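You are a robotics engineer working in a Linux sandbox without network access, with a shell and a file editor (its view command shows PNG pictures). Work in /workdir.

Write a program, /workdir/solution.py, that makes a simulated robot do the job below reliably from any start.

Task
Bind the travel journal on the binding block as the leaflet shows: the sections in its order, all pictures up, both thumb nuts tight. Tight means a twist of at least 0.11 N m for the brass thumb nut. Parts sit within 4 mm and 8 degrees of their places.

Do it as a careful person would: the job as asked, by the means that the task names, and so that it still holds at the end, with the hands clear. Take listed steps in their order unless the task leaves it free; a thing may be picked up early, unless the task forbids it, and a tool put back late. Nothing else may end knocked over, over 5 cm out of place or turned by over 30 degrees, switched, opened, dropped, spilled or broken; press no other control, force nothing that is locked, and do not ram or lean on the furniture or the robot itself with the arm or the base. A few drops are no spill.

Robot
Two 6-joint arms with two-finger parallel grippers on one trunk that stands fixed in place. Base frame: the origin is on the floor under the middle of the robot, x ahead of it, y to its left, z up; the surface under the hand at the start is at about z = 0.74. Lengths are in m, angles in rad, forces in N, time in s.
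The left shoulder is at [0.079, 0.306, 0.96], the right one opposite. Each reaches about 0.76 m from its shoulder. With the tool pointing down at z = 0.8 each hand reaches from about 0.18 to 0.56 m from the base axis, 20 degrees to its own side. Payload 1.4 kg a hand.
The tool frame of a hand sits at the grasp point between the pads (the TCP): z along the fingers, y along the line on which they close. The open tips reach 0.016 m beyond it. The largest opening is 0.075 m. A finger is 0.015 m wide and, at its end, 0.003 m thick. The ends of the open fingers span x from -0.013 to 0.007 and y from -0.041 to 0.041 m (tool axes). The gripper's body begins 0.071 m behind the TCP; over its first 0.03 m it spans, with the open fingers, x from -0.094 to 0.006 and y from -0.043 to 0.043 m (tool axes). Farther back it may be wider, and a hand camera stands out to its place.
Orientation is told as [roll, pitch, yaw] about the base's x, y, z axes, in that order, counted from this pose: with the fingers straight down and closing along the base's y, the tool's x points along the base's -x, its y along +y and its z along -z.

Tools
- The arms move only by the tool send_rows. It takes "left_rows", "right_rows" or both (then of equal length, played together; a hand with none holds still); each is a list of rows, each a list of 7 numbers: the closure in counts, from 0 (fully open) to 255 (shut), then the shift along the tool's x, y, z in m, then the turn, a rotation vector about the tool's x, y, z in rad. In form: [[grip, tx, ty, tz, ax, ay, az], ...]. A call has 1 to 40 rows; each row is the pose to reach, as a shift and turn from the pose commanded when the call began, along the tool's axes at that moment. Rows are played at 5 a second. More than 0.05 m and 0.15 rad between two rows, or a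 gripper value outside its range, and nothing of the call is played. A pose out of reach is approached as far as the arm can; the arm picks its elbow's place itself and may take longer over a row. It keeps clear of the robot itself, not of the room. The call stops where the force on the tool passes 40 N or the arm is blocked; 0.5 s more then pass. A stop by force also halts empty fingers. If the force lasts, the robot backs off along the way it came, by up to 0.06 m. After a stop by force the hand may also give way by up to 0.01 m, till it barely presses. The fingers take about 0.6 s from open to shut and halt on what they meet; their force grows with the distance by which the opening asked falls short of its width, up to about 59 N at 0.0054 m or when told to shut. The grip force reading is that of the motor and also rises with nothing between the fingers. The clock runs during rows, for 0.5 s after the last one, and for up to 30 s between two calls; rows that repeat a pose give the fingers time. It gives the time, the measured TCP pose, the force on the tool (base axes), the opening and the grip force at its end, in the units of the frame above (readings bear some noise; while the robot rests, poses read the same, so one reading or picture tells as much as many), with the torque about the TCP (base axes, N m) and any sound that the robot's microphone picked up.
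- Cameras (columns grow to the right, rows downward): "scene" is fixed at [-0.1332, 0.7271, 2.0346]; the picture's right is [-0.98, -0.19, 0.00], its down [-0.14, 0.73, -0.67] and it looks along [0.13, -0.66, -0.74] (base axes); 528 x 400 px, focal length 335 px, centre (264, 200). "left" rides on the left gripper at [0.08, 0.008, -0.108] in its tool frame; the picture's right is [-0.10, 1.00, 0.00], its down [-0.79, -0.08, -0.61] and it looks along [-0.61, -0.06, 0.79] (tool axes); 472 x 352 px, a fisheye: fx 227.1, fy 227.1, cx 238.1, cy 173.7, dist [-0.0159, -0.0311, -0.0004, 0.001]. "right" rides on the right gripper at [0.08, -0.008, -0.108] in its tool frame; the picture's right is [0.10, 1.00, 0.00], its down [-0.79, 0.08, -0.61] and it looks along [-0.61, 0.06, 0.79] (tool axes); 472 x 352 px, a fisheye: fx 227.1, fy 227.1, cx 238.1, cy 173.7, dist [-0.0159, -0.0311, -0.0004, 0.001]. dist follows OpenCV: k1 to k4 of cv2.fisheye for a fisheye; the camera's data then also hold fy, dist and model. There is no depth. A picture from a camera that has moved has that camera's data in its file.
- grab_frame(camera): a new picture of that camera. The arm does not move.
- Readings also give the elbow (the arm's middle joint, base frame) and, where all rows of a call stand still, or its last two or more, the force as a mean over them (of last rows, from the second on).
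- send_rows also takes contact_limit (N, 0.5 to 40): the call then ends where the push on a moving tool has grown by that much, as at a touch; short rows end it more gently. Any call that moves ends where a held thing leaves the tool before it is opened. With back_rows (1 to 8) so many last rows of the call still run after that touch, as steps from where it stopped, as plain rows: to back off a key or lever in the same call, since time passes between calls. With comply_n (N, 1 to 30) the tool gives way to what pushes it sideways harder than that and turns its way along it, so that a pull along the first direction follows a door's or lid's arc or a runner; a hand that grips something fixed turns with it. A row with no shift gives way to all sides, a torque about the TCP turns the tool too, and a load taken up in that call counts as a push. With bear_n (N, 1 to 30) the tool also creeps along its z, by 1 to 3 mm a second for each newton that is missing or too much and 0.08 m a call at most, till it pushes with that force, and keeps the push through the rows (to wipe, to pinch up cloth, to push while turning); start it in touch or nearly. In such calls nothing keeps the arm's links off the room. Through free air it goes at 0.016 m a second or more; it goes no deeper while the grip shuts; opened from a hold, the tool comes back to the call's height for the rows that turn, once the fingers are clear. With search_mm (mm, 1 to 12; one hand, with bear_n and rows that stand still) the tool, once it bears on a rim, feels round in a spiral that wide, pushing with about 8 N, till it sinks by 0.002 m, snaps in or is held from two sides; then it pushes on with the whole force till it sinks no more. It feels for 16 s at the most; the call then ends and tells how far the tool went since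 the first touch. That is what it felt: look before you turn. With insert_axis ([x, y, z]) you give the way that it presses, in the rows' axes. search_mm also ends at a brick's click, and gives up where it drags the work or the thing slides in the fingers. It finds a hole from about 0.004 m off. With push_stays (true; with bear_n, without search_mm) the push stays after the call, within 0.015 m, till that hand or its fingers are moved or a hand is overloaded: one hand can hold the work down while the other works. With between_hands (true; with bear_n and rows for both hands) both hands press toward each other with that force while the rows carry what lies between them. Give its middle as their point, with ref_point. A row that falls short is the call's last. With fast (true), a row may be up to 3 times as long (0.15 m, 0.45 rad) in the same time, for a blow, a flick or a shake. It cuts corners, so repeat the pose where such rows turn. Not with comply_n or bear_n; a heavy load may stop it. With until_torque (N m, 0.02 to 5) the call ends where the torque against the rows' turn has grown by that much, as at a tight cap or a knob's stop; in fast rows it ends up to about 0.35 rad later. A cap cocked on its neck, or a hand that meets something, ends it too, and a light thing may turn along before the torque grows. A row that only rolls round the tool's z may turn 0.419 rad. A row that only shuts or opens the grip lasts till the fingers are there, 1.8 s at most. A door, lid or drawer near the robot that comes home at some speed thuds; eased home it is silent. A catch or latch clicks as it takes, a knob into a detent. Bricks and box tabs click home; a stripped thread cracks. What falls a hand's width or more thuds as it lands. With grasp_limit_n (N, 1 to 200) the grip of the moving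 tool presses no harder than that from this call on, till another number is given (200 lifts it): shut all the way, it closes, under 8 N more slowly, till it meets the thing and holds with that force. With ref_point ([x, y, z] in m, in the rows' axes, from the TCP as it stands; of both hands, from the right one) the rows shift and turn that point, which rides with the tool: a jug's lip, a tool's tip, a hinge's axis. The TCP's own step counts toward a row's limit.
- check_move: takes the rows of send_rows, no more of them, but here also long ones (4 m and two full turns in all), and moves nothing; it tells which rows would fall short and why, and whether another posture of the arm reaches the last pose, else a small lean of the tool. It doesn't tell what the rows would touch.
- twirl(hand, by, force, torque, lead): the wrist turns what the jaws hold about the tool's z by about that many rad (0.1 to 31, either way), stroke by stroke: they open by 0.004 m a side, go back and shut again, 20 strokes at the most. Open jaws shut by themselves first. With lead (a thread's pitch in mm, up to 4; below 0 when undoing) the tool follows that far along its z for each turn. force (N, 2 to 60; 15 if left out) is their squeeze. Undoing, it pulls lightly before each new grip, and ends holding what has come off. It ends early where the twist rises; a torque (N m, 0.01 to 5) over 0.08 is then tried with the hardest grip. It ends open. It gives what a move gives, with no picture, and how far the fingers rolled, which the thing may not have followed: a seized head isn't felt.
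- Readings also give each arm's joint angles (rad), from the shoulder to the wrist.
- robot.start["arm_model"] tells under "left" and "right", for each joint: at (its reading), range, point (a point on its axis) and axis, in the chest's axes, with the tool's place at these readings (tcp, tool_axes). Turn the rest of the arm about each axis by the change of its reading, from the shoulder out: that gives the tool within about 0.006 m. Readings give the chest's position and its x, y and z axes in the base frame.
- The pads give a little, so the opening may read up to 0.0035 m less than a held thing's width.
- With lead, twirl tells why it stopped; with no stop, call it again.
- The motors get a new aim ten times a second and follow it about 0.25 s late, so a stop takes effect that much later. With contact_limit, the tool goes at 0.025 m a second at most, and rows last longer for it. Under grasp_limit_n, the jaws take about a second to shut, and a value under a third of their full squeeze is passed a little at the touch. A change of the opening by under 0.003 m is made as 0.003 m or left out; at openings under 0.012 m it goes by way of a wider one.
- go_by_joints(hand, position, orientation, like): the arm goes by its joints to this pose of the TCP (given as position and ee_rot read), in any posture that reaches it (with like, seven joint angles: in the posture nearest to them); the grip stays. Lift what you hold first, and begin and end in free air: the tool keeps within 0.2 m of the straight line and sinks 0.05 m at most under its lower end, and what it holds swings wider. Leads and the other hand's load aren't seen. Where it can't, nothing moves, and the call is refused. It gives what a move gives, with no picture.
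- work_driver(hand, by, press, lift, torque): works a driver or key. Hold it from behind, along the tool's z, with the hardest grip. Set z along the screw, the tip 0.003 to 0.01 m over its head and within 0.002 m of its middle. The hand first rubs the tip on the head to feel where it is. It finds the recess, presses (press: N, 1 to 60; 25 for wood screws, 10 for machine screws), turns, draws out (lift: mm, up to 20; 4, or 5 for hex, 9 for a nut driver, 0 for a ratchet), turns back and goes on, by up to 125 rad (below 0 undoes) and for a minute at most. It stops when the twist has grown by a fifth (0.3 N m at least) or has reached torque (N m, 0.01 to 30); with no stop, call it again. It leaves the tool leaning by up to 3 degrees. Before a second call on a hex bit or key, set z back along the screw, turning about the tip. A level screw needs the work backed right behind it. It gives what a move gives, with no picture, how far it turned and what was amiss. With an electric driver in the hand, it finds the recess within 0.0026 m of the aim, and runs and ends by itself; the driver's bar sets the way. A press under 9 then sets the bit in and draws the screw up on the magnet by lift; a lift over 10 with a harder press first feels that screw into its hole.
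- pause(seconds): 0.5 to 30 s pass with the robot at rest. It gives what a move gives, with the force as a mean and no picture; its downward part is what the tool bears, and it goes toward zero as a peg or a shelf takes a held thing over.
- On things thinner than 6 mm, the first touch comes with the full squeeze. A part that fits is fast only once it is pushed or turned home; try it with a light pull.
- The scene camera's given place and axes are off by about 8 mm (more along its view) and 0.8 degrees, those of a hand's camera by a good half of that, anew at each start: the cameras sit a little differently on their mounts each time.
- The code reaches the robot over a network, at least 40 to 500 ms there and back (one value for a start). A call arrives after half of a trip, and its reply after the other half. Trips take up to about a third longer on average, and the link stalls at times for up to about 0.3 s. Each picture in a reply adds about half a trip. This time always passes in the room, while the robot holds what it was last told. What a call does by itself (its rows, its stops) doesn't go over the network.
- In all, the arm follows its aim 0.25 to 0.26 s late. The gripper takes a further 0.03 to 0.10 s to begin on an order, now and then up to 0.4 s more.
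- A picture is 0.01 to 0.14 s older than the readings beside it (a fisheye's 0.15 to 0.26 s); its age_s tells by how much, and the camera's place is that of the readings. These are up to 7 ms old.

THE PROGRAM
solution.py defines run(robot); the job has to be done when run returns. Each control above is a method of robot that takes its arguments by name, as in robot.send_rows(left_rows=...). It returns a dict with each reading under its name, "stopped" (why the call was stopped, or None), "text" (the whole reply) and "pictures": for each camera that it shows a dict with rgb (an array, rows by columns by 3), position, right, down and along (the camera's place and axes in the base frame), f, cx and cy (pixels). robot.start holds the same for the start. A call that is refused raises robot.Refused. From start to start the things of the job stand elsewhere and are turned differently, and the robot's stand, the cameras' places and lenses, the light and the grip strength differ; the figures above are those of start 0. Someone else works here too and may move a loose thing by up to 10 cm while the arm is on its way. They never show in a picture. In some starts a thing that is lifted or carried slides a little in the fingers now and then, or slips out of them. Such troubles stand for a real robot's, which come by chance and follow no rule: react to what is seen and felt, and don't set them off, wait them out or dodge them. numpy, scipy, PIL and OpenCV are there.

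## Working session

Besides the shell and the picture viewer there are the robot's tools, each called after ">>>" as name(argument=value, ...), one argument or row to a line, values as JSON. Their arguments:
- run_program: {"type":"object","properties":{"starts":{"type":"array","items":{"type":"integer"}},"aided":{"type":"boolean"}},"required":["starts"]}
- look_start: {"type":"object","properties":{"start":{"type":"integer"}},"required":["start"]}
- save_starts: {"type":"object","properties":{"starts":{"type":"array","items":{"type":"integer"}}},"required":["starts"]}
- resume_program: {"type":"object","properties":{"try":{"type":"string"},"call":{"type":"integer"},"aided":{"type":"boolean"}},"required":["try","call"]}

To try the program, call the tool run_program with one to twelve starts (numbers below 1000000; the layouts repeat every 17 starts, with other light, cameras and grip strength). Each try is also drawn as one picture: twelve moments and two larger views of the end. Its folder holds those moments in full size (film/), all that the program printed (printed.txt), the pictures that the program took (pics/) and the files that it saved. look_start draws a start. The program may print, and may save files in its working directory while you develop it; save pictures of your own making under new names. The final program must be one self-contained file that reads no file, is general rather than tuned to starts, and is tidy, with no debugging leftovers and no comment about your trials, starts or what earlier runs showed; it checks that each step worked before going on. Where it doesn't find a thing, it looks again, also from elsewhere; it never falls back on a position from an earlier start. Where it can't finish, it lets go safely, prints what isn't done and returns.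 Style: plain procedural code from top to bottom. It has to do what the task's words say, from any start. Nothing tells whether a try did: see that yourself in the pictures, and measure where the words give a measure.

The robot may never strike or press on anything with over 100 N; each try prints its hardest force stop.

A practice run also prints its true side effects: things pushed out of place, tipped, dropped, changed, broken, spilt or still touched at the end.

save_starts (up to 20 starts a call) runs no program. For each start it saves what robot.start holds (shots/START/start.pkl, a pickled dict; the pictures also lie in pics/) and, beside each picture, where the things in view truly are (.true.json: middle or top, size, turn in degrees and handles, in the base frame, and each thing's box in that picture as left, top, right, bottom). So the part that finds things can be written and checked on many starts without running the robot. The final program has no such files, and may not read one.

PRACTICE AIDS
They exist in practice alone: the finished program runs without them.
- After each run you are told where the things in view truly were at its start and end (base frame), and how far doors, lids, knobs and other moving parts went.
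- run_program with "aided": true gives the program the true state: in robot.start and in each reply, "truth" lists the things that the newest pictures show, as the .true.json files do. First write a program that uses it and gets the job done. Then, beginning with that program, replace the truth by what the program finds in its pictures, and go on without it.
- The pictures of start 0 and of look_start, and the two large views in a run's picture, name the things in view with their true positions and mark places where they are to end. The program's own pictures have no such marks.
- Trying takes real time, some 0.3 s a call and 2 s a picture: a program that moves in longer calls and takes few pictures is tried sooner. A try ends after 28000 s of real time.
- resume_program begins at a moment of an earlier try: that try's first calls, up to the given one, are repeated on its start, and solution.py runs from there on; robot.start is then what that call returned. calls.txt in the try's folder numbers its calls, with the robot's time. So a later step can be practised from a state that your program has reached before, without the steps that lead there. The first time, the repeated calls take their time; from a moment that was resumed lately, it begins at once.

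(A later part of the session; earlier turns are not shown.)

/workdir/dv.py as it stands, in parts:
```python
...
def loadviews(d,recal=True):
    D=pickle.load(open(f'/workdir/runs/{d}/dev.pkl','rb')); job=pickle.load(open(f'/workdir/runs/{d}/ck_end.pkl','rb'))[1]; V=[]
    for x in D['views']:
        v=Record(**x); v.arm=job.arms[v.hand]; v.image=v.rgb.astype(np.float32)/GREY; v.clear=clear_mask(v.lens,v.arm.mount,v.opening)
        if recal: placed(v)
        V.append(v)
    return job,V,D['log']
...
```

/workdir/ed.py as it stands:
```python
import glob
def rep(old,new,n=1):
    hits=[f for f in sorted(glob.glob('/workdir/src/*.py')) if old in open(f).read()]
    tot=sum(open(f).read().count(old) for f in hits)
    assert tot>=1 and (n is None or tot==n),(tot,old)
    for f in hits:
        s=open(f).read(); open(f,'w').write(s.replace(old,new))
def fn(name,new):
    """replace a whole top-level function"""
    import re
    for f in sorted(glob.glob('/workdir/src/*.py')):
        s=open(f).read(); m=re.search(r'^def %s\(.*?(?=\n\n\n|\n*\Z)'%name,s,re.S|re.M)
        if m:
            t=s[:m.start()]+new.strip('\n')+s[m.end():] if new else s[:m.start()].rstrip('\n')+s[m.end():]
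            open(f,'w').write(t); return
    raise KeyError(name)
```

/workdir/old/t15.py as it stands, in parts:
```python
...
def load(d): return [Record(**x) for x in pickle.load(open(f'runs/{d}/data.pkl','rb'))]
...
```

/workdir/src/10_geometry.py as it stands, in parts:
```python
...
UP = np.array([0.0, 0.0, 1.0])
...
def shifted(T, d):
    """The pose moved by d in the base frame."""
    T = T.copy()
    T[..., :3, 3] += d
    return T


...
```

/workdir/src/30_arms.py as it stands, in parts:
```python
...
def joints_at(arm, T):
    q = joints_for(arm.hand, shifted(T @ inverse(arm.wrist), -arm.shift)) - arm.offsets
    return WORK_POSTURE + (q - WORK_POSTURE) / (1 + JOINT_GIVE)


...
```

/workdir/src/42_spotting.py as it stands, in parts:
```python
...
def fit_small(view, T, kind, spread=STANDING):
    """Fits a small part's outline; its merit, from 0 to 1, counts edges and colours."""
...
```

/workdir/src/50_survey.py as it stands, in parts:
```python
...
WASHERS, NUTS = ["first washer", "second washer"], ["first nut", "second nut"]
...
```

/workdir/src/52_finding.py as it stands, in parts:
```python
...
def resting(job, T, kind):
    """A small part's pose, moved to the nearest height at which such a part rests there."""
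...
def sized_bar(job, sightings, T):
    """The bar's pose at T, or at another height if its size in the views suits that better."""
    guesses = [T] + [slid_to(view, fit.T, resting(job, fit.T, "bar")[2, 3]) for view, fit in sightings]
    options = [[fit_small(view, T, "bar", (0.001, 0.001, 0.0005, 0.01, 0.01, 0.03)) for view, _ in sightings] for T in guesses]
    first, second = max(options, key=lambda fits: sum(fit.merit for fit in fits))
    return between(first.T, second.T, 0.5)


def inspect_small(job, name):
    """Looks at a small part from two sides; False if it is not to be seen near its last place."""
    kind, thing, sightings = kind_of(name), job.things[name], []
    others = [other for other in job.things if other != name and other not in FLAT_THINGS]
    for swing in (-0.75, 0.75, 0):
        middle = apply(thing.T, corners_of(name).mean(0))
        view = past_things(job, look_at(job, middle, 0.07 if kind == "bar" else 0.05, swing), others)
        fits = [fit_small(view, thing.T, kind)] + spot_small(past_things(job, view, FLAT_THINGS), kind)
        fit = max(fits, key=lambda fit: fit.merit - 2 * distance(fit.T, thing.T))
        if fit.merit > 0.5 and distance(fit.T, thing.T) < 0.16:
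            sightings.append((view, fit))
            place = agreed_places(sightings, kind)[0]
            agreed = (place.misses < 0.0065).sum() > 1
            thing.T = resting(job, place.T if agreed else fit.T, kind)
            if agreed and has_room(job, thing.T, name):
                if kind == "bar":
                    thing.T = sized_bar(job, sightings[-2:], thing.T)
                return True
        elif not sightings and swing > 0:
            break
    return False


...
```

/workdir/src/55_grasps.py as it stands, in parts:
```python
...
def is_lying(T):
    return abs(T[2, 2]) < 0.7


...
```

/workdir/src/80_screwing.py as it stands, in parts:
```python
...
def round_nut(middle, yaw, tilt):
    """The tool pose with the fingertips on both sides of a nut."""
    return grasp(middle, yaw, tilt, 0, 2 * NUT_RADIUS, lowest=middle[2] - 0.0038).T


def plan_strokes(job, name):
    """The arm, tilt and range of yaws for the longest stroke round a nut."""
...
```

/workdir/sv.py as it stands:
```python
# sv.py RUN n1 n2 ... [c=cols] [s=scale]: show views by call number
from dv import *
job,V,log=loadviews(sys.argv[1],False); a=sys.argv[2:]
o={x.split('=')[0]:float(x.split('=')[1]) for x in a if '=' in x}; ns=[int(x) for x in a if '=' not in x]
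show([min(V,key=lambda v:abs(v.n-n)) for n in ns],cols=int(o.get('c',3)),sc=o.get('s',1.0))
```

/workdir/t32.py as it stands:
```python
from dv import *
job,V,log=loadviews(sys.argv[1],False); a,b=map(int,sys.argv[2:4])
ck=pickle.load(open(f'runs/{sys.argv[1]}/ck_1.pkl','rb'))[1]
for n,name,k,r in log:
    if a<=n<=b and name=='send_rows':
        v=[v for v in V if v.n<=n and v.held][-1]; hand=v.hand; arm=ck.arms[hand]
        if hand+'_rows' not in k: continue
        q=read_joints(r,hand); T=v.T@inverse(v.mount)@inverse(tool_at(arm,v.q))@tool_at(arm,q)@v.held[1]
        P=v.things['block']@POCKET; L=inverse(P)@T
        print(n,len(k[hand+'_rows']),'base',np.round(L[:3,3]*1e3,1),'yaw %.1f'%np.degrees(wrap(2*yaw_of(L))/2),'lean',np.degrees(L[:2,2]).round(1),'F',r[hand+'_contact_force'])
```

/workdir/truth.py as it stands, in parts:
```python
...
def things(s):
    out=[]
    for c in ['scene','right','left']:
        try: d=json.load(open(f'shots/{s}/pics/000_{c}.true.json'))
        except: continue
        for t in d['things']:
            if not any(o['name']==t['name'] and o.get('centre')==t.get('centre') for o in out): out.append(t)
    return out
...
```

```bash
cd /workdir && python - <<'E'
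from ed import *
rep("thing.T = sized_bar(job, sightings[-2:], thing.T)","thing.T = resting(job, sized_bar(job, sightings[-2:], thing.T), kind)")
E
cat st.sh; ./st.sh 031_start2 16 end | cut -c1-170 | tail -62
```

```text
# st.sh RUN fromstep tostep : condensed trace between checkpoints
f=runs/$1/trace.txt
n=$(grep -n "checkpoint $2\$" $f | cut -d: -f1); m=$(grep -n "checkpoint $3\$" $f | cut -d: -f1); [ -z "$m" ] && m='$'
sed -n "${n},${m}p" $f | grep -v "fit_outline\|settle\|look_at_block${4:+\\|$4}" | cut -c1-125 | awk '/swing/ {s=s" "$NF; next} {if (s!="") print "   swing:" s; s=""; print}'
   swing: 0.08 0
 795   2120  shut -> 15.4
 795   2120  grip_nut  -> [539.6  86.  822. ]
   swing: 0.06 -0.03
 804   2148  shut -> 14.8
 804   2148  grip_nut  -> [538.9  85.9 821.6]
   swing: 0.04 -0.02
 813   2176  shut -> 15.0
 813   2176  grip_nut  -> [539.4  86.3 821.3]
   swing: 0.02 -0.02
 822   2203  shut -> 15.1
 822   2203  grip_nut  -> [539.1  86.2 820.9]
   swing: 0.04 -0.04
 831   2231  shut -> 14.7
 831   2231  grip_nut  -> [539.6  86.3 820.6]
   swing: 0.05 -0.04
 840   2259  shut -> 15.3
 840   2259  grip_nut  -> [538.9  86.  820.2]
   swing: 0.11 0
 849   2287  shut -> 14.7
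 849   2287  grip_nut  -> [538.9  86.  819.8]
   swing: 0.16 0.2 0.24 0.2 0.16 0.06 0.12 0.24 0.28
 860   2311 ## checkpoint 17
 860   2311 tighten second nut
 860   2311  find_block 
 862   2314   see block 0.15 -> <507.0 13.7 770.1 y-96.8 l0.0>
 862   2314  plan_strokes  -> L t14 -2.19..1.29
 862   2314  !! tighten: a pose is out of the left arm's reach
 862   2314 free_hands 
 864   2319 tighten second nut
 864   2319  find_block 
 866   2321   see block 0.15 -> <506.5 15.2 769.2 y-96.7 l0.0>
 866   2321  plan_strokes  -> L t14 -2.19..1.29
 866   2321  !! tighten: a pose is out of the left arm's reach
 866   2321 free_hands 
 868   2325 tighten second nut
 868   2325  find_block 
 870   2327   see block 0.15 -> <506.8 14.9 769.6 y-96.7 l0.0>
 870   2327  plan_strokes  -> L t14 -2.19..1.29
 870   2327  !! tighten: a pose is out of the left arm's reach
 870   2327 free_hands 
 872   2332 tighten second nut
 872   2332  find_block 
 874   2334   see block 0.15 -> <506.7 15.1 769.0 y-96.7 l0.0>
 874   2334  plan_strokes  -> L t14 -2.19..1.29
 874   2334  !! tighten: a pose is out of the left arm's reach
 874   2334 free_hands 
 876   2338 tighten second nut
 876   2338  find_block 
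 878   2340   see block 0.15 -> <506.9 14.9 769.2 y-96.7 l0.0>
 878   2340  plan_strokes  -> L t14 -2.19..1.29
 878   2340  !! tighten: a pose is out of the left arm's reach
 878   2340 free_hands 
 880   2345 tighten second nut
 880   2345  find_block 
 882   2347   see block 0.15 -> <506.1 15.3 769.3 y-96.7 l0.0>
 882   2347  plan_strokes  -> L t14 -2.19..1.29
 882   2347  !! tighten: a pose is out of the left arm's reach
 882   2347 clear_away 
 882   2347  free_hands 
 886   2357 ## checkpoint 18
 886   2357 ## checkpoint end
```

```bash
cd /workdir && ./st.sh 031_start0 2 5 | cut -c1-150 | head -90; grep -n "plate_is_down" -A3 runs/031_start0/trace.txt | grep fit_outline | cut -c1-140 | head -40
```

```text
 102    243 ## checkpoint 2
 102    243 lay_plate purple
 102    243  plan_move  -> R c0.7 p[0. 0. 0.] t-12 r0 y-0
 102    243  pick purple R c0.7 p[0. 0. 0.] t-12 r0 y-0
 104    249   see purple -> <438.6 -260.5 757.2 y-89.8 l0.0>
 106    254   shut -> 55.1
 108    256   see_held  -> 0.0009011
 108    256   pick -> True
 110    262  see_held  -> 0.0002649
 110    262  see block 0.15 -> <521.7 -23.8 770.0 y-92.4 l0.0>
 115    271  see_held  -> 0.0004282
 117    274  see_held  -> 0.0005206
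 117    274  too_high  -> -0.009986
 118    277  too_high  -> 0.0005521
 120    281  plate_is_down R purple <0.0 0.0 7.5 y0.0 l0.0>
 123    288   plate_is_down -> False
 123    288  !! lay_plate: the purple does not lie on the stack
 123    288 free_hands 
 125    292 lay_plate purple
 125    292  inspect_plate purple
 127    295   inspect_plate -> True
 127    295  plan_move  -> R c1.1 p[18.  0.  0.] t-24 r0 y-0
 127    295  pick purple R c1.1 p[18.  0.  0.] t-24 r0 y-0
 129    303   see purple -> <520.5 -24.4 778.3 y-92.0 l4.5>
 131    308   shut -> 55.4
 133    310   see_held  -> 0.001455
 133    310   pick -> True
 135    316  see_held  -> 9.478e-05
 135    316  see block 0.15 -> <522.1 -23.5 768.7 y-92.4 l0.0>
 140    326  see_held  -> 0.0003496
 142    329  see_held  -> 0.0005488
 142    329  too_high  -> -0.01163
 143    333  too_high  -> -0.0008467
 145    337  plate_is_down R purple <0.0 0.0 7.5 y0.0 l0.0>
 146    337   plate_is_down -> True
 146    337 ## checkpoint 3
 146    337 lay_plate yellow
 146    337  plan_move  -> L c1.1 p[-18.   0.   0.] t39 r0 y-0
 146    337  pick yellow L c1.1 p[-18.   0.   0.] t39 r0 y-0
 149    349   see yellow -> <483.0 186.1 756.7 y-81.0 l0.0>
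 152    356   shut -> 55.1
 154    358   see_held  -> 0.0007143
 154    358   pick -> True
 156    364  see_held  -> 0.0007458
 156    364  see block 0.15 -> <521.1 -22.8 769.8 y-92.2 l0.0>
 161    375  see_held  -> 0.0004297
 163    379  see_held  -> 0.0005662
 163    379  too_high  -> -0.01049
 164    383  too_high  -> 0.0001936
 166    387  plate_is_down L yellow <0.0 0.0 11.5 y0.0 l0.0>
 170    398   plate_is_down -> False
 170    398  !! lay_plate: the yellow does not lie on the stack
 170    398 free_hands 
 172    402 lay_plate yellow
 172    402  inspect_plate yellow
 174    404   inspect_plate -> True
 174    404  plan_move  -> R c1.1 p[33.  0.  0.] t-12 r0 y-0
 174    404  pick yellow R c1.1 p[33.  0.  0.] t-12 r0 y-0
 176    412   see yellow -> <518.7 -23.8 783.4 y-92.4 l4.0>
 179    418   shut -> 55.4
 181    420   see_held  -> 0.0016
 181    420   pick -> True
 183    426  see_held  -> 0.0003473
 183    426  see block 0.15 -> <522.5 -22.7 769.7 y-92.2 l0.0>
 188    436  see_held  -> 0.004392
 190    438  see_held  -> 0.001272
 193    442  see_held  -> 0.005449
 195    446  see_held  -> 0.008874
 195    446  too_high  -> -0.0198
 196    448  too_high  -> -0.002854
 198    452  plate_is_down R yellow <0.0 0.0 11.5 y0.0 l0.0>
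 201    459   plate_is_down -> False
 201    459  !! lay_plate: the yellow does not lie on the stack
 201    459 free_hands 
 203    462 lay_plate yellow
 203    462  inspect_plate yellow
 205    465   inspect_plate -> True
 205    465  plan_move  -> R c1.1 p[33.  0.  0.] t-12 r0 y-0
 205    465  pick yellow R c1.1 p[33.  0.  0.] t-12 r0 y-0
 207    472   see yellow -> <518.5 -23.5 783.2 y-92.3 l4.1>
 209    478   shut -> 55.4
 211    480   see_held  -> 0.0005684
 211    480   pick -> True
 213    486  see_held  -> 0.0002375
 213    486  see block 0.15 -> <521.8 -23.9 770.0 y-92.2 l0.0>
 217    494  see_held  -> 0.0005756
 219    498  see_held  -> 0.0001009
 219    498  too_high  -> -0.01169
 220    501  too_high  -> -0.00136
 222    504  plate_is_down R yellow <0.0 0.0 11.5 y0.0 l0.0>
73- 102    243   fit_outline  -> fit s0.83 v1.00 m0.00 <521.2 -23.5 776.8 y-92.4 l1.8>
98- 121    281   fit_outline  -> fit s0.85 v1.00 m0.00 <520.6 -23.2 782.3 y-91.8 l3.1>
99- 123    288   fit_outline  -> fit s0.75 v0.96 m0.00 <520.0 -23.8 779.6 y-91.9 l5.6>
126- 146    337   fit_outline  -> fit s0.91 v1.00 m0.00 <520.2 -22.3 779.8 y-92.2 l3.2>
151- 167    387   fit_outline  -> fit s0.70 v1.00 m0.00 <519.2 -23.4 785.9 y-92.3 l3.8>
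152- 170    398   fit_outline  -> fit s0.76 v0.97 m0.00 <519.0 -25.0 784.3 y-92.5 l4.6>
183- 199    452   fit_outline  -> fit s0.93 v0.93 m0.00 <519.2 -22.9 784.9 y-92.2 l3.3>
184- 201    459   fit_outline  -> fit s0.87 v0.96 m0.00 <518.3 -24.1 783.5 y-92.2 l4.7>
211- 223    504   fit_outline  -> fit s0.92 v0.93 m0.00 <520.7 -22.9 784.4 y-92.3 l2.8>
257- 267    632   fit_outline  -> fit s0.68 v1.00 m0.00 <520.7 -24.0 790.4 y-91.9 l3.3>
258- 270    643   fit_outline  -> fit s0.78 v0.97 m0.00 <520.7 -25.4 787.7 y-92.3 l4.7>
285- 306    704   fit_outline  -> fit s0.93 v1.00 m0.00 <520.5 -23.4 788.1 y-92.8 l3.8>
286- 308    711   fit_outline  -> fit s0.74 v0.97 m0.00 <519.3 -23.4 787.8 y-92.7 l4.6>
311- 330    755   fit_outline  -> fit s0.89 v1.00 m0.00 <521.1 -24.3 788.3 y-92.2 l3.6>
312- 332    762   fit_outline  -> fit s0.74 v0.97 m0.00 <519.4 -24.3 787.0 y-92.1 l4.8>
337- 358    811   fit_outline  -> fit s0.94 v1.00 m0.00 <520.8 -23.1 788.0 y-92.2 l3.2>
360- 376    847   fit_outline  -> fit s0.95 v1.00 m0.00 <521.0 -23.9 793.0 y-92.9 l3.8>
361- 378    854   fit_outline  -> fit s0.94 v0.97 m0.00 <519.0 -24.0 791.5 y-92.9 l4.8>
387- 402    902   fit_outline  -> fit s0.90 v1.00 m0.00 <521.5 -23.5 792.7 y-92.4 l3.5>
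388- 404    909   fit_outline  -> fit s0.94 v0.97 m0.00 <519.6 -23.4 791.8 y-92.3 l4.7>
414- 431    959   fit_outline  -> fit s0.90 v1.00 m0.00 <521.0 -23.1 791.5 y-92.1 l3.3>
439- 450   1008   fit_outline  -> fit s0.71 v1.00 m0.00 <522.2 -23.6 798.2 y-91.8 l3.4>
440- 453   1019   fit_outline  -> fit s0.85 v0.97 m0.00 <522.0 -24.9 795.7 y-92.2 l4.5>
467- 482   1071   fit_outline  -> fit s0.91 v1.00 m0.00 <521.6 -23.2 795.7 y-92.0 l3.7>
468- 484   1078   fit_outline  -> fit s0.80 v0.97 m0.00 <520.1 -22.4 795.0 y-92.0 l4.7>
493- 511   1129   fit_outline  -> fit s0.90 v1.00 m0.00 <521.9 -21.9 796.4 y-91.6 l3.2>
525- 540   1192   fit_outline  -> fit s0.93 v1.00 m0.00 <521.6 -23.4 800.8 y-92.2 l2.7>
550- 560   1241   fit_outline  -> fit s0.74 v1.00 m0.00 <521.4 -22.5 805.4 y-92.1 l3.7>
551- 563   1252   fit_outline  -> fit s0.74 v0.97 m0.00 <520.9 -24.4 803.5 y-92.2 l4.4>
576- 586   1296   fit_outline  -> fit s0.92 v1.00 m0.00 <521.4 -22.7 804.5 y-92.1 l3.2>
599- 606   1335   fit_outline  -> fit s0.90 v1.00 m0.00 <522.5 -23.1 808.7 y-91.6 l3.2>
646- 644   1424   fit_outline  -> fit s0.97 v1.00 m0.00 <522.5 -21.7 812.2 y-92.2 l3.3>
```

```bash
cd /workdir && python sv.py 031_start0 102 121 123 170 308 563 && cat tt.py | head -20 && python tt.py 031_start0 95 175 back purple yellow | cut -c1-200 | head -30
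```

```text
# tt.py RUN a b name.. : truth of things per view between calls
import pickle,sys,numpy as np
sys.path.insert(0,'/workdir'); from dv import *
D=pickle.load(open(f'/workdir/runs/{sys.argv[1]}/dev.pkl','rb')); a,b=map(int,sys.argv[2:4]); last=None
for v in D['views']:
    if a<=v['n']<=b:
        s=' | '.join(f"{t['name'].split()[-1][:4]} {np.round(np.array(t['centre'])*1e3,1).tolist()} {t.get('yaw',0):.0f}" for t in v['truth'] or [] if any(k in t['name'] for k in sys.argv[4:]))
        if s!=last: print(v['n'],v['tag'][:22],s)
        last=s
96 lay_plate:back cove [523.0, -23.0, 831.0] -92 | sect [439.0, -260.0, 756.0] -90 | sect [484.0, 186.0, 756.0] -81
98 lay_plate:back cove [521.0, -24.0, 814.0] -92 | sect [439.0, -260.0, 756.0] -90 | sect [484.0, 186.0, 756.0] -81
102 <lambda>:back cove [521.0, -24.0, 774.0] -92 | sect [439.0, -260.0, 756.0] -90 | sect [484.0, 186.0, 756.0] -81
108 pick:purple cove [521.0, -24.0, 774.0] -92 | sect [440.0, -260.0, 773.0] -90 | sect [484.0, 186.0, 756.0] -81
110 look_at_block:purple cove [521.0, -24.0, 774.0] -92 | sect [461.0, -19.0, 834.0] -92 | sect [484.0, 186.0, 756.0] -81
115 lay_plate:purple cove [521.0, -24.0, 774.0] -92 | sect [523.0, -23.0, 834.0] -92 | sect [484.0, 186.0, 756.0] -81
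117 lay_plate:purple cove [520.0, -24.0, 774.0] -92 | sect [522.0, -23.0, 818.0] -92 | sect [484.0, 186.0, 756.0] -81
121 <lambda>:purple cove [519.0, -24.0, 774.0] -92 | sect [521.0, -24.0, 777.0] -92 | sect [484.0, 186.0, 756.0] -81
133 pick:purple cove [521.0, -24.0, 790.0] -91 | sect [521.0, -24.0, 794.0] -92 | sect [484.0, 186.0, 756.0] -81
135 look_at_block:purple cove [431.0, -20.0, 829.0] -92 | sect [431.0, -20.0, 833.0] -92 | sect [484.0, 186.0, 756.0] -81
140 lay_plate:purple cove [522.0, -22.0, 824.0] -92 | sect [522.0, -22.0, 828.0] -92 | sect [484.0, 186.0, 756.0] -81
142 lay_plate:purple cove [521.0, -23.0, 812.0] -92 | sect [521.0, -23.0, 816.0] -92 | sect [484.0, 186.0, 756.0] -81
146 <lambda>:purple cove [520.0, -22.0, 774.0] -92 | sect [520.0, -22.0, 778.0] -92 | sect [484.0, 186.0, 756.0] -81
154 pick:yellow cove [520.0, -22.0, 774.0] -92 | sect [520.0, -22.0, 778.0] -92 | sect [482.0, 186.0, 773.0] -81
156 look_at_block:yellow cove [520.0, -22.0, 774.0] -92 | sect [520.0, -22.0, 778.0] -92 | sect [431.0, -20.0, 833.0] -93
161 lay_plate:yellow cove [520.0, -22.0, 774.0] -92 | sect [520.0, -22.0, 778.0] -92 | sect [522.0, -23.0, 831.0] -92
163 lay_plate:yellow cove [520.0, -22.0, 774.0] -92 | sect [520.0, -22.0, 778.0] -92 | sect [522.0, -23.0, 816.0] -92
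167 <lambda>:yellow cove [520.0, -22.0, 774.0] -91 | sect [520.0, -22.0, 778.0] -91 | sect [519.0, -23.0, 782.0] -92
```

View /workdir/v/a.png

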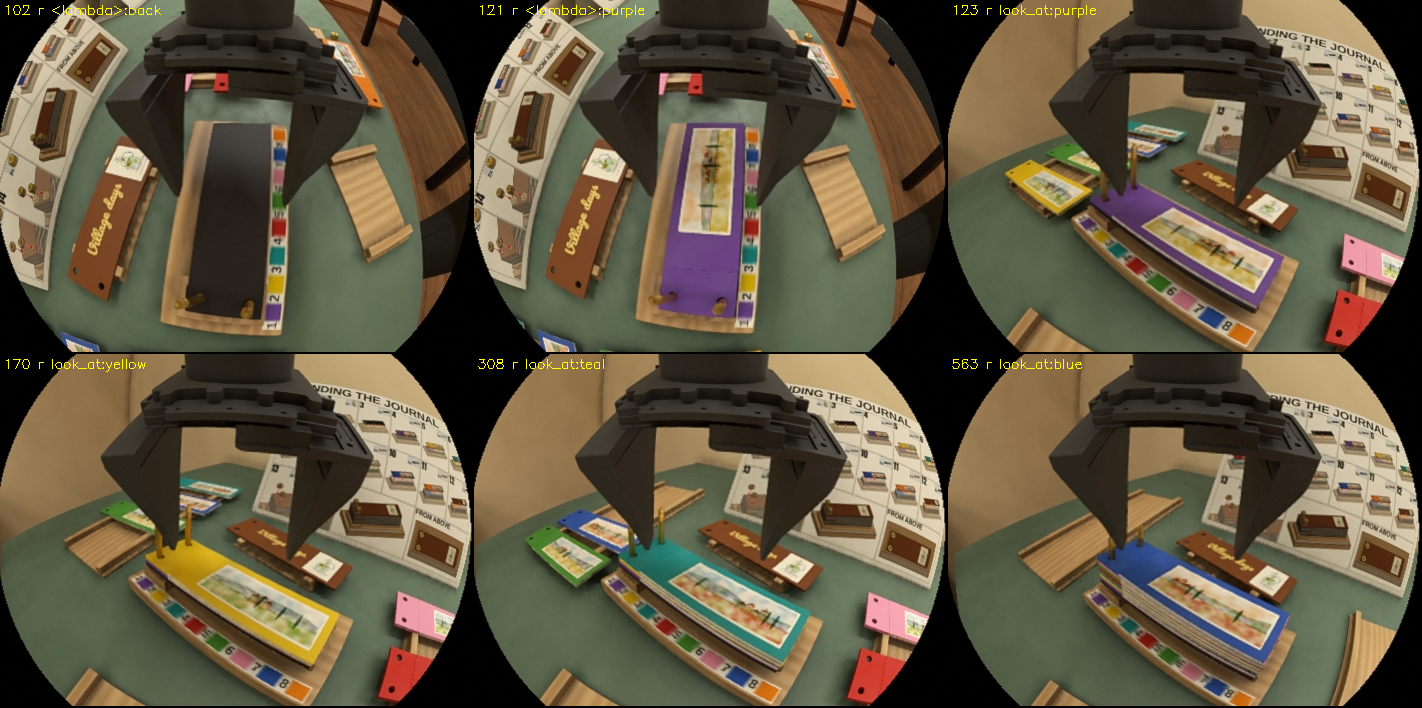

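```bash
cd /workdir && for s in 0 2 16; do echo == $s; sed -n '/checkpoint 0/,/checkpoint 1$/p' runs/031_start$s/trace.txt | grep "rub_in\|too_high\|bar_is_seated\|fit_small\|!!\|pick bar\|settle" | tail -22| cut -c1-130; done; python tt.py 031_start0 60 100 bar block | cut -c1-200; python t32.py 031_start0 60 90 | tail -12
```

```text
== 0
  39     98   fit_small  -> fit s0.92 v1.00 m0.92 <679.9 -163.6 737.6 y166.5 l0.2>
  41    104   fit_small  -> fit s0.86 v1.00 m0.86 <674.0 -168.6 743.3 y163.6 l0.4>
  41    104   pick bar R c4.0 p[ 0.  0. 40.] t48 r0 y180 via<522.6 1.9 775.0 y-152.2 l0.0>
  43    110    fit_small  -> fit s0.89 v1.00 m0.89 <678.9 -163.7 737.7 y164.6 l0.5>
  47    117    settle  -> 1.01
  57    140  pick bar L c1.2 p[ 0.  0. 40.] t-16 r0 y-0
  61    153   fit_small  -> fit s0.91 v1.00 m0.91 <522.3 1.7 770.6 y-151.3 l0.4>
  64    159   settle  -> 0.5317
  77    187  settle  -> 1.243
  78    189  too_high  -> -0.002838
  79    192  too_high  -> -0.003758
  79    192  rub_in  -> True
  81    195  bar_is_seated 
  83    202   fit_small  -> fit s0.86 v1.00 m0.86 <525.5 48.3 765.6 y-91.7 l3.4>
  83    202   bar_is_seated -> True
== 2
  78    222  too_high  -> -0.0003306
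  79    225  too_high  -> -0.003844
  79    225  rub_in  -> True
  81    230  bar_is_seated 
  83    236   fit_small  -> fit s0.78 v1.00 m0.78 <515.3 87.4 765.6 y-97.3 l2.2>
  83    236   bar_is_seated -> False
  83    236  !! set_bar: the bar is not in its pocket
  87    245   fit_small  -> fit s0.90 v1.00 m0.90 <515.0 83.6 763.3 y-95.7 l0.7>
  89    252   fit_small  -> fit s0.58 v1.00 m0.58 <513.1 86.4 763.0 y-96.6 l0.5>
  89    252   pick bar L c3.1 p[ 0.  0. 40.] t24 r0 y-0 via<506.8 14.6 775.0 y-36.8 l0.0>
  91    259    fit_small  -> fit s0.81 v1.00 m0.81 <517.0 84.3 765.0 y-98.0 l1.1>
  93    266    settle  -> 0.9999
 103    292  pick bar L c1.1 p[ 0.  0. 40.] t24 r0 y-0
 105    295   fit_small  -> fit s0.87 v1.00 m0.87 <504.4 15.3 770.0 y-35.3 l0.2>
 107    301   settle  -> 0.5287
 114    319  settle  -> 0.4223
 115    321  too_high  -> -0.001071
 116    324  too_high  -> -0.003903
 116    324  rub_in  -> True
 118    328  bar_is_seated 
 120    334   fit_small  -> fit s0.82 v1.00 m0.82 <516.3 86.8 765.8 y-97.2 l0.8>
 120    334   bar_is_seated -> True
== 16
  82    232  too_high  -> -0.001123
  83    236  too_high  -> -0.0009582
  84    240  too_high  -> -0.001054
  85    243  too_high  -> -0.0009054
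  86    247  too_high  -> -0.001028
  87    251  too_high  -> -0.0009201
  87    251  rub_in  -> False
  90    258  settle  -> 0.5911
  91    261  too_high  -> -0.001153
  92    264  too_high  -> -0.001628
  93    268  too_high  -> -0.001473
  94    271  too_high  -> -0.001108
  95    275  too_high  -> -0.001429
  96    279  too_high  -> -0.001126
  97    282  too_high  -> -0.001015
  97    282  rub_in  -> False
 100    290  settle  -> 0.8509
 101    293  too_high  -> -0.004553
 101    293  rub_in  -> True
 103    297  bar_is_seated 
 105    303   fit_small  -> fit s0.89 v1.00 m0.89 <422.6 246.2 764.0 y-102.8 l0.5>
 105    303   bar_is_seated -> True
61 pick: bloc [523.0, -23.0, 755.0] -92 | bar [523.0, 1.0, 800.0] -151
67 pick: bloc [523.0, -23.0, 755.0] -92 | bar [521.0, 2.0, 817.0] -151
70 look_at_block: bloc [523.0, -23.0, 755.0] -92 | bar [523.0, 50.0, 816.0] 88
83 look_at: bloc [523.0, -23.0, 755.0] -92 | bar [526.0, 50.0, 798.0] 88
98 lay_plate:back bloc [523.0, -23.0, 755.0] -92 | bar [523.0, 50.0, 798.0] 88
72 3 base [-2.   1.9  4.4] yaw -0.2 lean [ 0.1 -0.3] F [-0.3, -0.5, -0.6]
73 3 base [-1.   1.8  4.9] yaw -0.3 lean [ 0.1 -0.3] F [-0.7, 0.9, -0.9]
74 3 base [-0.7  2.9  5.5] yaw -0.3 lean [-0.  -0.6] F [-0.1, -0.5, -0.8]
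75 3 base [-0.7  2.9  5.5] yaw -0.3 lean [-0.  -0.6] F [0.8, -0.4, -0.4]
76 3 base [-0.7  2.9  5.5] yaw -0.3 lean [-0.  -0.6] F [-0.4, 0.5, -1.0]
77 3 base [-0.7  2.6  5. ] yaw -0.3 lean [ 0.  -0.5] F [-0.2, -0.1, -1.1]
78 8 base [-1.1  1.4  1.4] yaw -0.3 lean [ 0.1 -0.1] F [-2.8, 1.0, 2.4]
79 11 base [-3.   1.5  0.5] yaw -0.2 lean [ 0.4 -0. ] F [-1.1, 0.8, 3.9]
80 4 base [-4.9  1.8  0.1] yaw -0.2 lean [ 0.9 -0.1] F [-1.8, 0.2, 0.3]
81 8 base [-5.1  1.2 30.3] yaw -0.2 lean [ 0.9 -0.2] F [0.5, -0.6, -0.5]
82 30 base [ 4.4  8.4 56.6] yaw 64.1 lean [-15.9 -32.4] F [-0.8, 0.1, 0.4]
84 20 base [-397.8 -291.4  115.9] yaw -53.0 lean [  9.5 -12.4] F [1.6, 0.8, 0.6]
```

```bash
cd /workdir && python tt.py 031_start0 560 1241 back | cut -c1-100 | head -30; python tt.py 031_start2 78 125 bar | cut -c1-100; grep -n "checkpoint 1[0-9]" runs/031_start0/trace.txt | cut -c1-50 | tr '\n' ' '; for d in runs/0{20,22,26,29,31}_*; do echo -n "$d "; grep -A1 "plate_is_down" $d/trace.txt | grep fit_outline | sed 's/.* l//; s/>//' | tr '\n' ' ' | cut -c1-150; echo; done
```

```text
560 <lambda>:blue cove [520.0, -22.0, 774.0] -91
582 lay_plate:blue cove [520.0, -23.0, 774.0] -91
606 <lambda>:orange cove [520.0, -22.0, 774.0] -91
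775 <lambda>:first nut cove [520.0, -23.0, 774.0] -91
818 <lambda>:second nut cove [521.0, -22.0, 774.0] -91
833 look_at:first nut cove [522.0, -22.0, 774.0] -90
847 grip_nut:first nut cove [523.0, -23.0, 773.0] -91
856 grip_nut:first nut cove [524.0, -23.0, 773.0] -90
865 grip_nut:first nut cove [525.0, -23.0, 772.0] -91
881 grip_nut:first nut cove [525.0, -22.0, 772.0] -91
899 grip_nut:first nut cove [525.0, -23.0, 772.0] -91
906 grip_nut:first nut cove [525.0, -22.0, 772.0] -91
1015 look_at:second nut cove [524.0, -23.0, 772.0] -92
1027 grip_nut:second nut cove [524.0, -22.0, 772.0] -92
1039 grip_nut:second nut cove [524.0, -22.0, 772.0] -91
1046 grip_nut:second nut cove [525.0, -22.0, 772.0] -91
1092 grip_nut:second nut cove [524.0, -22.0, 772.0] -91
1099 grip_nut:second nut cove [524.0, -22.0, 772.0] -92
1106 grip_nut:second nut cove [524.0, -22.0, 772.0] -91
1151 grip_nut:second nut cove [525.0, -22.0, 772.0] -91
1201 grip_nut:second nut cove [523.0, -22.0, 772.0] -92
1212 look_at:first nut cove [524.0, -22.0, 772.0] -92
83 look_at: bar [515.0, 87.0, 796.0] 83
96 pick: bar [512.0, 89.0, 814.0] 83
98 look_at_block: bar [500.0, 17.0, 816.0] 145
100 put_down: bar [505.0, 17.0, 818.0] 144
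105 pick: bar [503.0, 16.0, 800.0] 144
110 pick: bar [501.0, 17.0, 815.0] 144
112 look_at_block: bar [512.0, 89.0, 815.0] 82
120 look_at: bar [515.0, 87.0, 796.0] 83
601: 606   1335 ## checkpoint 10 648: 644   1424 ## checkpoint 11 684: 683   1516 ## checkpoint 12 730: 732   1635 ## checkpoint 13 769: 775   1743 ## checkpoint 14 808: 818   1852 ## checkpoint 15 820: 831   1884 ## checkpoint 16 955:1012   2437 ## checkpoint 17 1140:1209   2944 ## checkpoint 18 1157:1227   2985 ## checkpoint 19 runs/020_start14 
runs/020_start16 0.9 0.5 1.4 0.4 0.1 0.4 1.3 0.5 0.5 0.9 

runs/020_start5 1.8 0.2 

runs/020_start6 0.8 0.1 0.8 0.3 0.4 0.5 0.7 0.8 0.4 0.1 

runs/022_start14 0.8 0.4 0.8 0.5 0.5 0.9 1.1 0.8 0.6 0.4 

runs/022_start16 
runs/022_start5 0.6 1.3 0.4 0.7 0.4 0.4 0.4 0.6 0.5 0.3 

runs/022_start6 0.8 0.5 0.4 0.4 0.3 0.6 0.8 0.5 1.6 0.1 

runs/026_start14 0.6 0.4 1.0 0.8 0.5 0.4 0.6 1.1 0.9 0.2 

runs/026_start16 
runs/026_start2 0.7 0.2 0.2 0.2 0.4 1.0 0.7 0.1 1.2 4.0 1.3 

runs/026_start6 1.0 0.2 0.4 0.2 0.4 1.0 0.5 0.3 0.4 0.3 

runs/029_start14 0.1 0.5 0.7 0.3 1.3 0.5 0.6 0.6 0.5 0.5 

runs/029_start16 
runs/029_start2 0.9 0.3 0.7 0.7 0.3 0.4 0.5 0.9 0.9 0.2 

runs/029_start4 
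runs/031_start0 1.8 3.1 3.2 3.8 3.3 2.8 3.3 3.8 3.6 3.2 3.8 3.5 3.3 3.4 3.7 3.2 2.7 3.7 3.2 3.2 3.3 

runs/031_start16 1.4 0.6 0.9 0.6 0.7 0.9 1.1 0.5 2.1 0.5 

runs/031_start2 0.4 0.1 0.7 0.5 0.2 0.5 0.3 0.5 1.5 0.2 

runs/031_start4 
```

```bash
cd /workdir && awk '$1>=548 && $1<=700' runs/031_start2/trace.txt | grep -v "settle\|see_held" | cut -c1-135 | head -120; awk '$1>=606 && $1<=645' runs/031_start0/trace.txt | grep -v "settle\|see_held" | cut -c1-135 | head -24
```

```text
 550   1431  plan_move  -> L c1.0 p[0. 0. 0.] t-10 r0 y75
 550   1431  pick first nut L c1.0 p[0. 0. 0.] t-10 r0 y75
 553   1442   fit_small  -> fit s0.87 v1.00 m0.87 <361.2 6.6 751.1 y-19.6 l0.0>
 553   1442   see first nut -> <361.2 6.6 751.1 y-19.6 l0.0>
 554   1446   feel_floor  -> <361.4 6.8 750.5 y-19.6 l0.0>
 559   1456   shut -> 14.8
 561   1458   pick -> True
 561   1458  feel_nut L .
 564   1467   too_high  -> -0.0008338
 566   1472  fit_outline  -> fit s1.00 v0.25 m0.00 <510.4 13.3 770.0 y-96.8 l0.0>
 566   1472  see block 0.15 -> None
 566   1472  fit_outline  -> fit s0.50 v1.00 m0.00 <515.5 87.9 766.1 y-98.2 l0.1>
 566   1472  !! look_at_block: the block is not where it was
 566   1472 free_hands 
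 568   1476  plan_move  -> L c0.3 p[0. 0. 0.] t-10 r0 y75 via<360.8 5.7 755.5 y-20.0 l0.0>
 568   1476  put_down 
 574   1491 find_block 
 576   1497  fit_outline  -> fit s0.99 v0.57 m0.00 <506.9 14.2 768.9 y-96.6 l0.7>
 576   1497  fit_outline  -> fit s0.99 v0.57 m0.00 <506.8 14.2 769.1 y-96.6 l0.2>
 576   1497  see block 0.15 -> <506.8 14.2 769.1 y-96.6 l0.0>
 576   1497 put_nut first nut [-73.  18.   0.]
 576   1497  plan_move  -> L c1.0 p[0. 0. 0.] t-10 r0 y75
 576   1497  pick first nut L c1.0 p[0. 0. 0.] t-10 r0 y75
 578   1504   fit_small  -> fit s0.82 v1.00 m0.82 <360.4 7.3 751.4 y-20.1 l0.0>
 578   1504   see first nut -> <360.4 7.3 751.4 y-20.1 l0.0>
 579   1508   feel_floor  -> <360.6 7.5 750.5 y-20.1 l0.0>
 581   1513   shut -> 14.8
 583   1516   pick -> True
 583   1516  feel_nut L .
 586   1525   too_high  -> -1.108e-05
 588   1529  fit_outline  -> fit s1.00 v0.24 m0.00 <510.3 13.7 770.0 y-96.9 l0.0>
 588   1529  see block 0.15 -> None
 588   1529  fit_outline  -> fit s0.33 v0.94 m0.00 <515.1 88.0 766.1 y-97.5 l0.1>
 588   1529  !! look_at_block: the block is not where it was
 588   1529 free_hands 
 590   1534  plan_move  -> L c0.3 p[0. 0. 0.] t-10 r0 y75 via<360.8 5.7 755.5 y-20.0 l0.0>
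 590   1534  put_down 
 596   1549 find_block 
 598   1555  fit_outline  -> fit s0.97 v0.58 m0.00 <507.2 13.9 769.6 y-96.6 l0.5>
 598   1555  fit_outline  -> fit s0.96 v0.58 m0.00 <507.1 14.0 769.6 y-96.6 l0.2>
 598   1555  see block 0.15 -> <507.1 14.0 769.6 y-96.6 l0.0>
 598   1555 put_nut first nut [-73.  18.   0.]
 598   1555  plan_move  -> L c1.0 p[0. 0. 0.] t-10 r0 y75
 598   1555  pick first nut L c1.0 p[0. 0. 0.] t-10 r0 y75
 600   1562   fit_small  -> fit s0.74 v1.00 m0.74 <358.6 6.9 751.3 y-19.8 l0.0>
 600   1562   see first nut -> <358.6 6.9 751.3 y-19.8 l0.0>
 601   1566   feel_floor  -> <358.8 7.1 750.5 y-19.8 l0.0>
 606   1575   shut -> 14.8
 608   1578   pick -> True
 608   1578  feel_nut L .
 611   1587   too_high  -> -0.001185
 613   1591  fit_outline  -> fit s1.00 v0.25 m0.00 <509.5 13.9 770.0 y-96.9 l0.1>
 613   1591  fit_outline  -> fit s1.00 v0.25 m0.00 <508.9 14.0 770.0 y-96.9 l0.0>
 613   1591  see block 0.15 -> <508.9 14.0 770.0 y-96.9 l0.0>
 613   1591  fit_outline  -> fit s0.62 v1.00 m0.00 <517.6 87.6 766.1 y-96.5 l0.1>
 613   1591  look_at_block  -> (,<508.0 14.8 770.0 y-96.8 l0.0>)
 616   1600  too_high  -> -0.005951
 619   1604  fit_small  -> fit s0.90 v0.76 m0.83 <536.7 84.4 828.8 y-96.3 l0.0>
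 619   1604 ## checkpoint 14
 619   1604 put_nut second nut [-73. -18.   0.]
 619   1604  inspect_small second nut
 622   1615   fit_small  -> fit s0.89 v1.00 m0.89 <705.4 -385.5 745.4 y0.0 l0.0>
 624   1620   fit_small  -> fit s0.95 v1.00 m0.94 <704.8 -384.4 745.7 y0.1 l0.0>
 624   1620   inspect_small -> True
 624   1620  plan_move  -> R c5.4 p[0. 0. 0.] t43 r0 y-15
 624   1620  plan_move  -> R c2.9 p[0. 0. 0.] t43 r0 y-15 via<360.8 5.7 755.5 y80.0 l0.0>
 624   1620  pick second nut R c2.9 p[0. 0. 0.] t43 r0 y-15 via<360.8 5.7 755.5 y80.0 l0.0>
 626   1626   fit_small  -> fit s0.79 v1.00 m0.45 <704.0 -383.8 745.9 y0.0 l0.0>
 626   1626   see second nut -> <704.0 -383.8 745.9 y0.0 l0.0>
 627   1630   feel_floor  -> <702.5 -383.5 746.5 y0.0 l0.0>
 630   1637   shut -> 15.3
 632   1639   pick -> True
 632   1639  put_down 
 633   1643   [STOPPED send_rows: stopped in row 8 (right hand): the held thing left the tool; the commanded pose is now the measured o
 635   1645   !! put_down: the right arm was stopped: stopped in row 8 (right hand): the held thing left the tool; the commanded pose i
 635   1645 free_hands 
 637   1649 put_nut second nut [-73. -18.   0.]
 637   1649  inspect_small second nut
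 639   1652   fit_small  -> fit s0.26 v1.00 m0.08 <707.2 -380.2 754.1 y0.3 l0.0>
 641   1657   fit_small  -> fit s0.82 v1.00 m0.82 <712.6 -377.1 747.0 y-158.3 l90.0>
 641   1657   inspect_small -> True
 641   1657  plan_move  -> R c3.1 p[0. 0. 0.] t50 r0 y-0 via<360.8 5.7 756.5 y120.0 l8.6>
 641   1657  pick second nut R c3.1 p[0. 0. 0.] t50 r0 y-0 via<360.8 5.7 756.5 y120.0 l8.6>
 643   1663   fit_small  -> fit s0.74 v1.00 m0.74 <710.5 -378.1 746.3 y36.6 l90.0>
 643   1663   see second nut -> <710.5 -378.1 746.3 y36.6 l90.0>
 644   1667   feel_floor  -> <707.3 -379.2 747.3 y36.6 l90.0>
 649   1677   shut -> 15.3
 651   1679   pick -> True
 651   1679  put_down 
 657   1698  inspect_small second nut
 659   1705   fit_small  -> fit s0.71 v1.00 m0.65 <359.9 7.5 753.7 y-60.2 l0.0>
 662   1717   fit_small  -> fit s0.87 v1.00 m0.87 <360.5 8.8 753.0 y-60.3 l0.0>
 662   1717   inspect_small -> True
 662   1717  plan_move  -> L c0.3 p[0. 0. 0.] t0 r0 y105
 662   1717  pick second nut L c0.3 p[0. 0. 0.] t0 r0 y105
 664   1723   fit_small  -> fit s0.66 v1.00 m0.66 <360.7 7.6 750.5 y-60.5 l0.0>
 664   1723   see second nut -> <360.7 7.6 750.5 y-60.5 l0.0>
 665   1727   feel_floor  -> <360.7 7.6 750.5 y-60.5 l0.0>
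 668   1734   shut -> 15.3
 670   1736   pick -> True
 670   1736  feel_nut L .
 674   1752   too_high  -> -0.0001975
 676   1757  fit_outline  -> fit s1.00 v0.39 m0.00 <506.2 13.5 769.8 y-96.8 l0.1>
 676   1757  fit_outline  -> fit s1.00 v0.38 m0.00 <506.2 13.6 769.8 y-96.8 l0.0>
 676   1757  see block 0.15 -> <506.2 13.6 769.8 y-96.8 l0.0>
 676   1757  fit_outline  -> fit s0.50 v1.00 m0.00 <513.9 87.7 765.8 y-95.3 l0.1>
 676   1757  look_at_block  -> (,<506.2 13.6 769.8 y-96.8 l0.0>)
 678   1764  too_high  -> -0.007708
 681   1768  fit_small  -> fit s0.84 v1.00 m0.84 <500.3 89.8 826.5 y-96.7 l0.0>
 681   1768 ## checkpoint 15
 681   1768 square_stack 
 681   1768  find_block 
 683   1774   fit_outline  -> fit s0.99 v0.57 m0.00 <506.2 14.7 769.7 y-96.7 l0.5>
 683   1774   fit_outline  -> fit s0.99 v0.57 m0.00 <506.2 14.6 769.8 y-96.7 l0.1>
 683   1774   see block 0.15 -> <506.2 14.6 769.8 y-96.7 l0.0>
 683   1774  plan_move  -> R c0.4 p[60.  0. 12.] t12 r0 y180
 686   1785  fit_outline  -> fit s1.00 v0.31 m0.00 <508.0 14.7 772.8 y-96.9 l0.4>
 686   1785  fit_outline  -> fit s1.00 v0.31 m0.00 <507.7 14.8 772.3 y-96.9 l0.1>
 686   1785  see block 0.15 -> <507.7 14.8 772.3 y-96.9 l0.0>
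 689   1794  shut -> 55.9
 606   1335   fit_outline  -> fit s0.90 v1.00 m0.00 <522.5 -23.1 808.7 y-91.6 l3.2>
 606   1335   plate_is_down -> True
 606   1335 ## checkpoint 10
 606   1335 lay_plate front
 606   1335  plan_move  -> R c3.8 p[73.  0.  0.] t-33 r6 y-0
 606   1335  plan_move  -> R c5.5 p[73.  0.  0.] t-33 r6 y-0 via<349.7 -261.2 758.5 y-89.8 l0.0>
 606   1335  plan_slide front -> c[70.  0.  0.] d[-984.8  173.9   -0. ] l0.010 short0.129
 606   1335  pick front R c3.8 p[73.  0.  0.] t-33 r6 y-0
 608   1339   fit_outline  -> fit s0.87 v0.77 m0.00 <642.4 -16.9 756.7 y-100.3 l2.8>
 608   1339   fit_outline  -> fit s0.80 v0.79 m0.00 <642.5 -16.9 755.4 y-100.2 l0.2>
 608   1339   see front -> <642.5 -16.9 755.4 y-100.2 l0.0>
 613   1348   shut -> 55.1
 615   1351   pick -> True
 617   1358  see block 0.15 -> None
 617   1358  fit_outline  -> fit s0.40 v1.00 m0.00 <524.0 50.4 766.0 y-91.6 l0.1>
 617   1358  !! look_at_block: the block is not where it was
 617   1358 free_hands 
 620   1364  plan_move  -> R c3.0 p[73.  0.  0.] t-33 r4 y1 via<349.7 -261.2 758.5 y-89.8 l0.0>
 620   1364  put_down 
 625   1377 find_block 
 627   1383  fit_outline  -> fit s0.97 v0.57 m0.00 <523.1 -23.5 770.7 y-92.3 l0.3>
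 627   1383  fit_outline  -> fit s0.97 v0.57 m0.00 <522.9 -23.5 770.8 y-92.3 l0.2>
 627   1383  see block 0.15 -> <522.9 -23.5 770.8 y-92.3 l0.0>
 627   1383 lay_plate front
```

```bash
cd /workdir && cat > t42.py <<'E'
from dv import *
np.set_printoptions(precision=2)
n,job=pickle.load(open('runs/031_start2/ck_end.pkl','rb'))
for name in NUTS:
    p=plan_strokes(job,name); m=job.things[name].T[:3,3]
    for yaw in (p.low,p.high):
        for z in (-0.004,0.02): print(name,round(yaw,2),z,joints_at(p.arm,shifted(round_nut(m,yaw,p.tilt),UP*z)))
# lean noise of the bar in the pick views
for run in ('031_start0','031_start2','031_start16','029_start14','029_start2','029_start16'):
    job,V,log=loadviews(run,False)
    for v in V:
        if v.tag.startswith('pick:') and v.held is None and 'bar' in v.things and not is_lying(v.things['bar']) and v.tag=='pick:':
            f=fit_small(v,v.things['bar'],'bar'); f=fit_small(v,f.T,'bar',(0.002, 0.002, 0.001, 0.05, 0.05, 0.04))
            print(run,v.n,f.T[:3,3]*1e3,round(f.support,2),'roll %.1f pitch %.1f'%(np.degrees(f.T[2,1]),np.degrees(f.T[2,0])))
E
python t42.py
```

```text
first nut -1.57 -0.004 [-0.34  1.1   0.76  1.17  2.02  1.21]
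first nut -1.57 0.02 [-0.34  1.11  0.65  1.28  2.02  1.21]
first nut 0.71 -0.004 [-0.5   1.11  0.76  1.17  1.1  -1.14]
first nut 0.71 0.02 [-0.5   1.11  0.65  1.28  1.1  -1.14]
second nut -2.19 -0.004 [-0.44  1.1   0.73  1.44  1.81  1.78]
second nut -2.19 0.02 [-0.44  1.11  0.59  1.55  1.81  1.78]
second nut 1.29 -0.004 [-0.44  1.11  0.7   1.45  1.32 -1.71]
second nut 1.29 0.02 [-0.44  1.13  0.56  1.57  1.32 -1.71]
031_start0 43 [ 679.12 -163.75  737.59] 0.92 roll 0.1 pitch 1.0
031_start0 61 [522.27   1.65 771.12] 0.86 roll -0.1 pitch 0.8
031_start2 45 [ 346.   -328.06  738.05] 0.88 roll 0.1 pitch 0.8
031_start2 60 [507.73  38.34 767.37] 0.82 roll 0.4 pitch 0.4
031_start2 91 [516.79  83.83 764.47] 0.8 roll -0.4 pitch 2.4
031_start2 105 [504.24  15.37 769.94] 0.86 roll -0.1 pitch -0.5
031_start16 45 [ 617.26 -261.1   735.68] 0.84 roll -0.4 pitch -1.4
031_start16 61 [396.54 127.08 771.01] 0.94 roll -0.7 pitch -0.2
029_start14 44 [ 384.37 -405.65  740.65] 0.96 roll -0.3 pitch -0.1
029_start14 60 [406.42  27.35 769.61] 0.93 roll -1.0 pitch 1.7
029_start2 45 [ 346.27 -328.52  738.92] 0.83 roll -0.3 pitch 0.6
029_start2 61 [507.37  37.93 767.51] 0.84 roll 0.2 pitch 0.5
029_start16 75 [ 615.96 -261.59  736.26] 0.83 roll 0.1 pitch 0.7
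029_start16 91 [396.44 124.33 769.91] 0.99 roll -0.9 pitch 0.0
029_start16 211 [395.26 126.35 772.27] 0.94 roll -0.7 pitch -0.4
```

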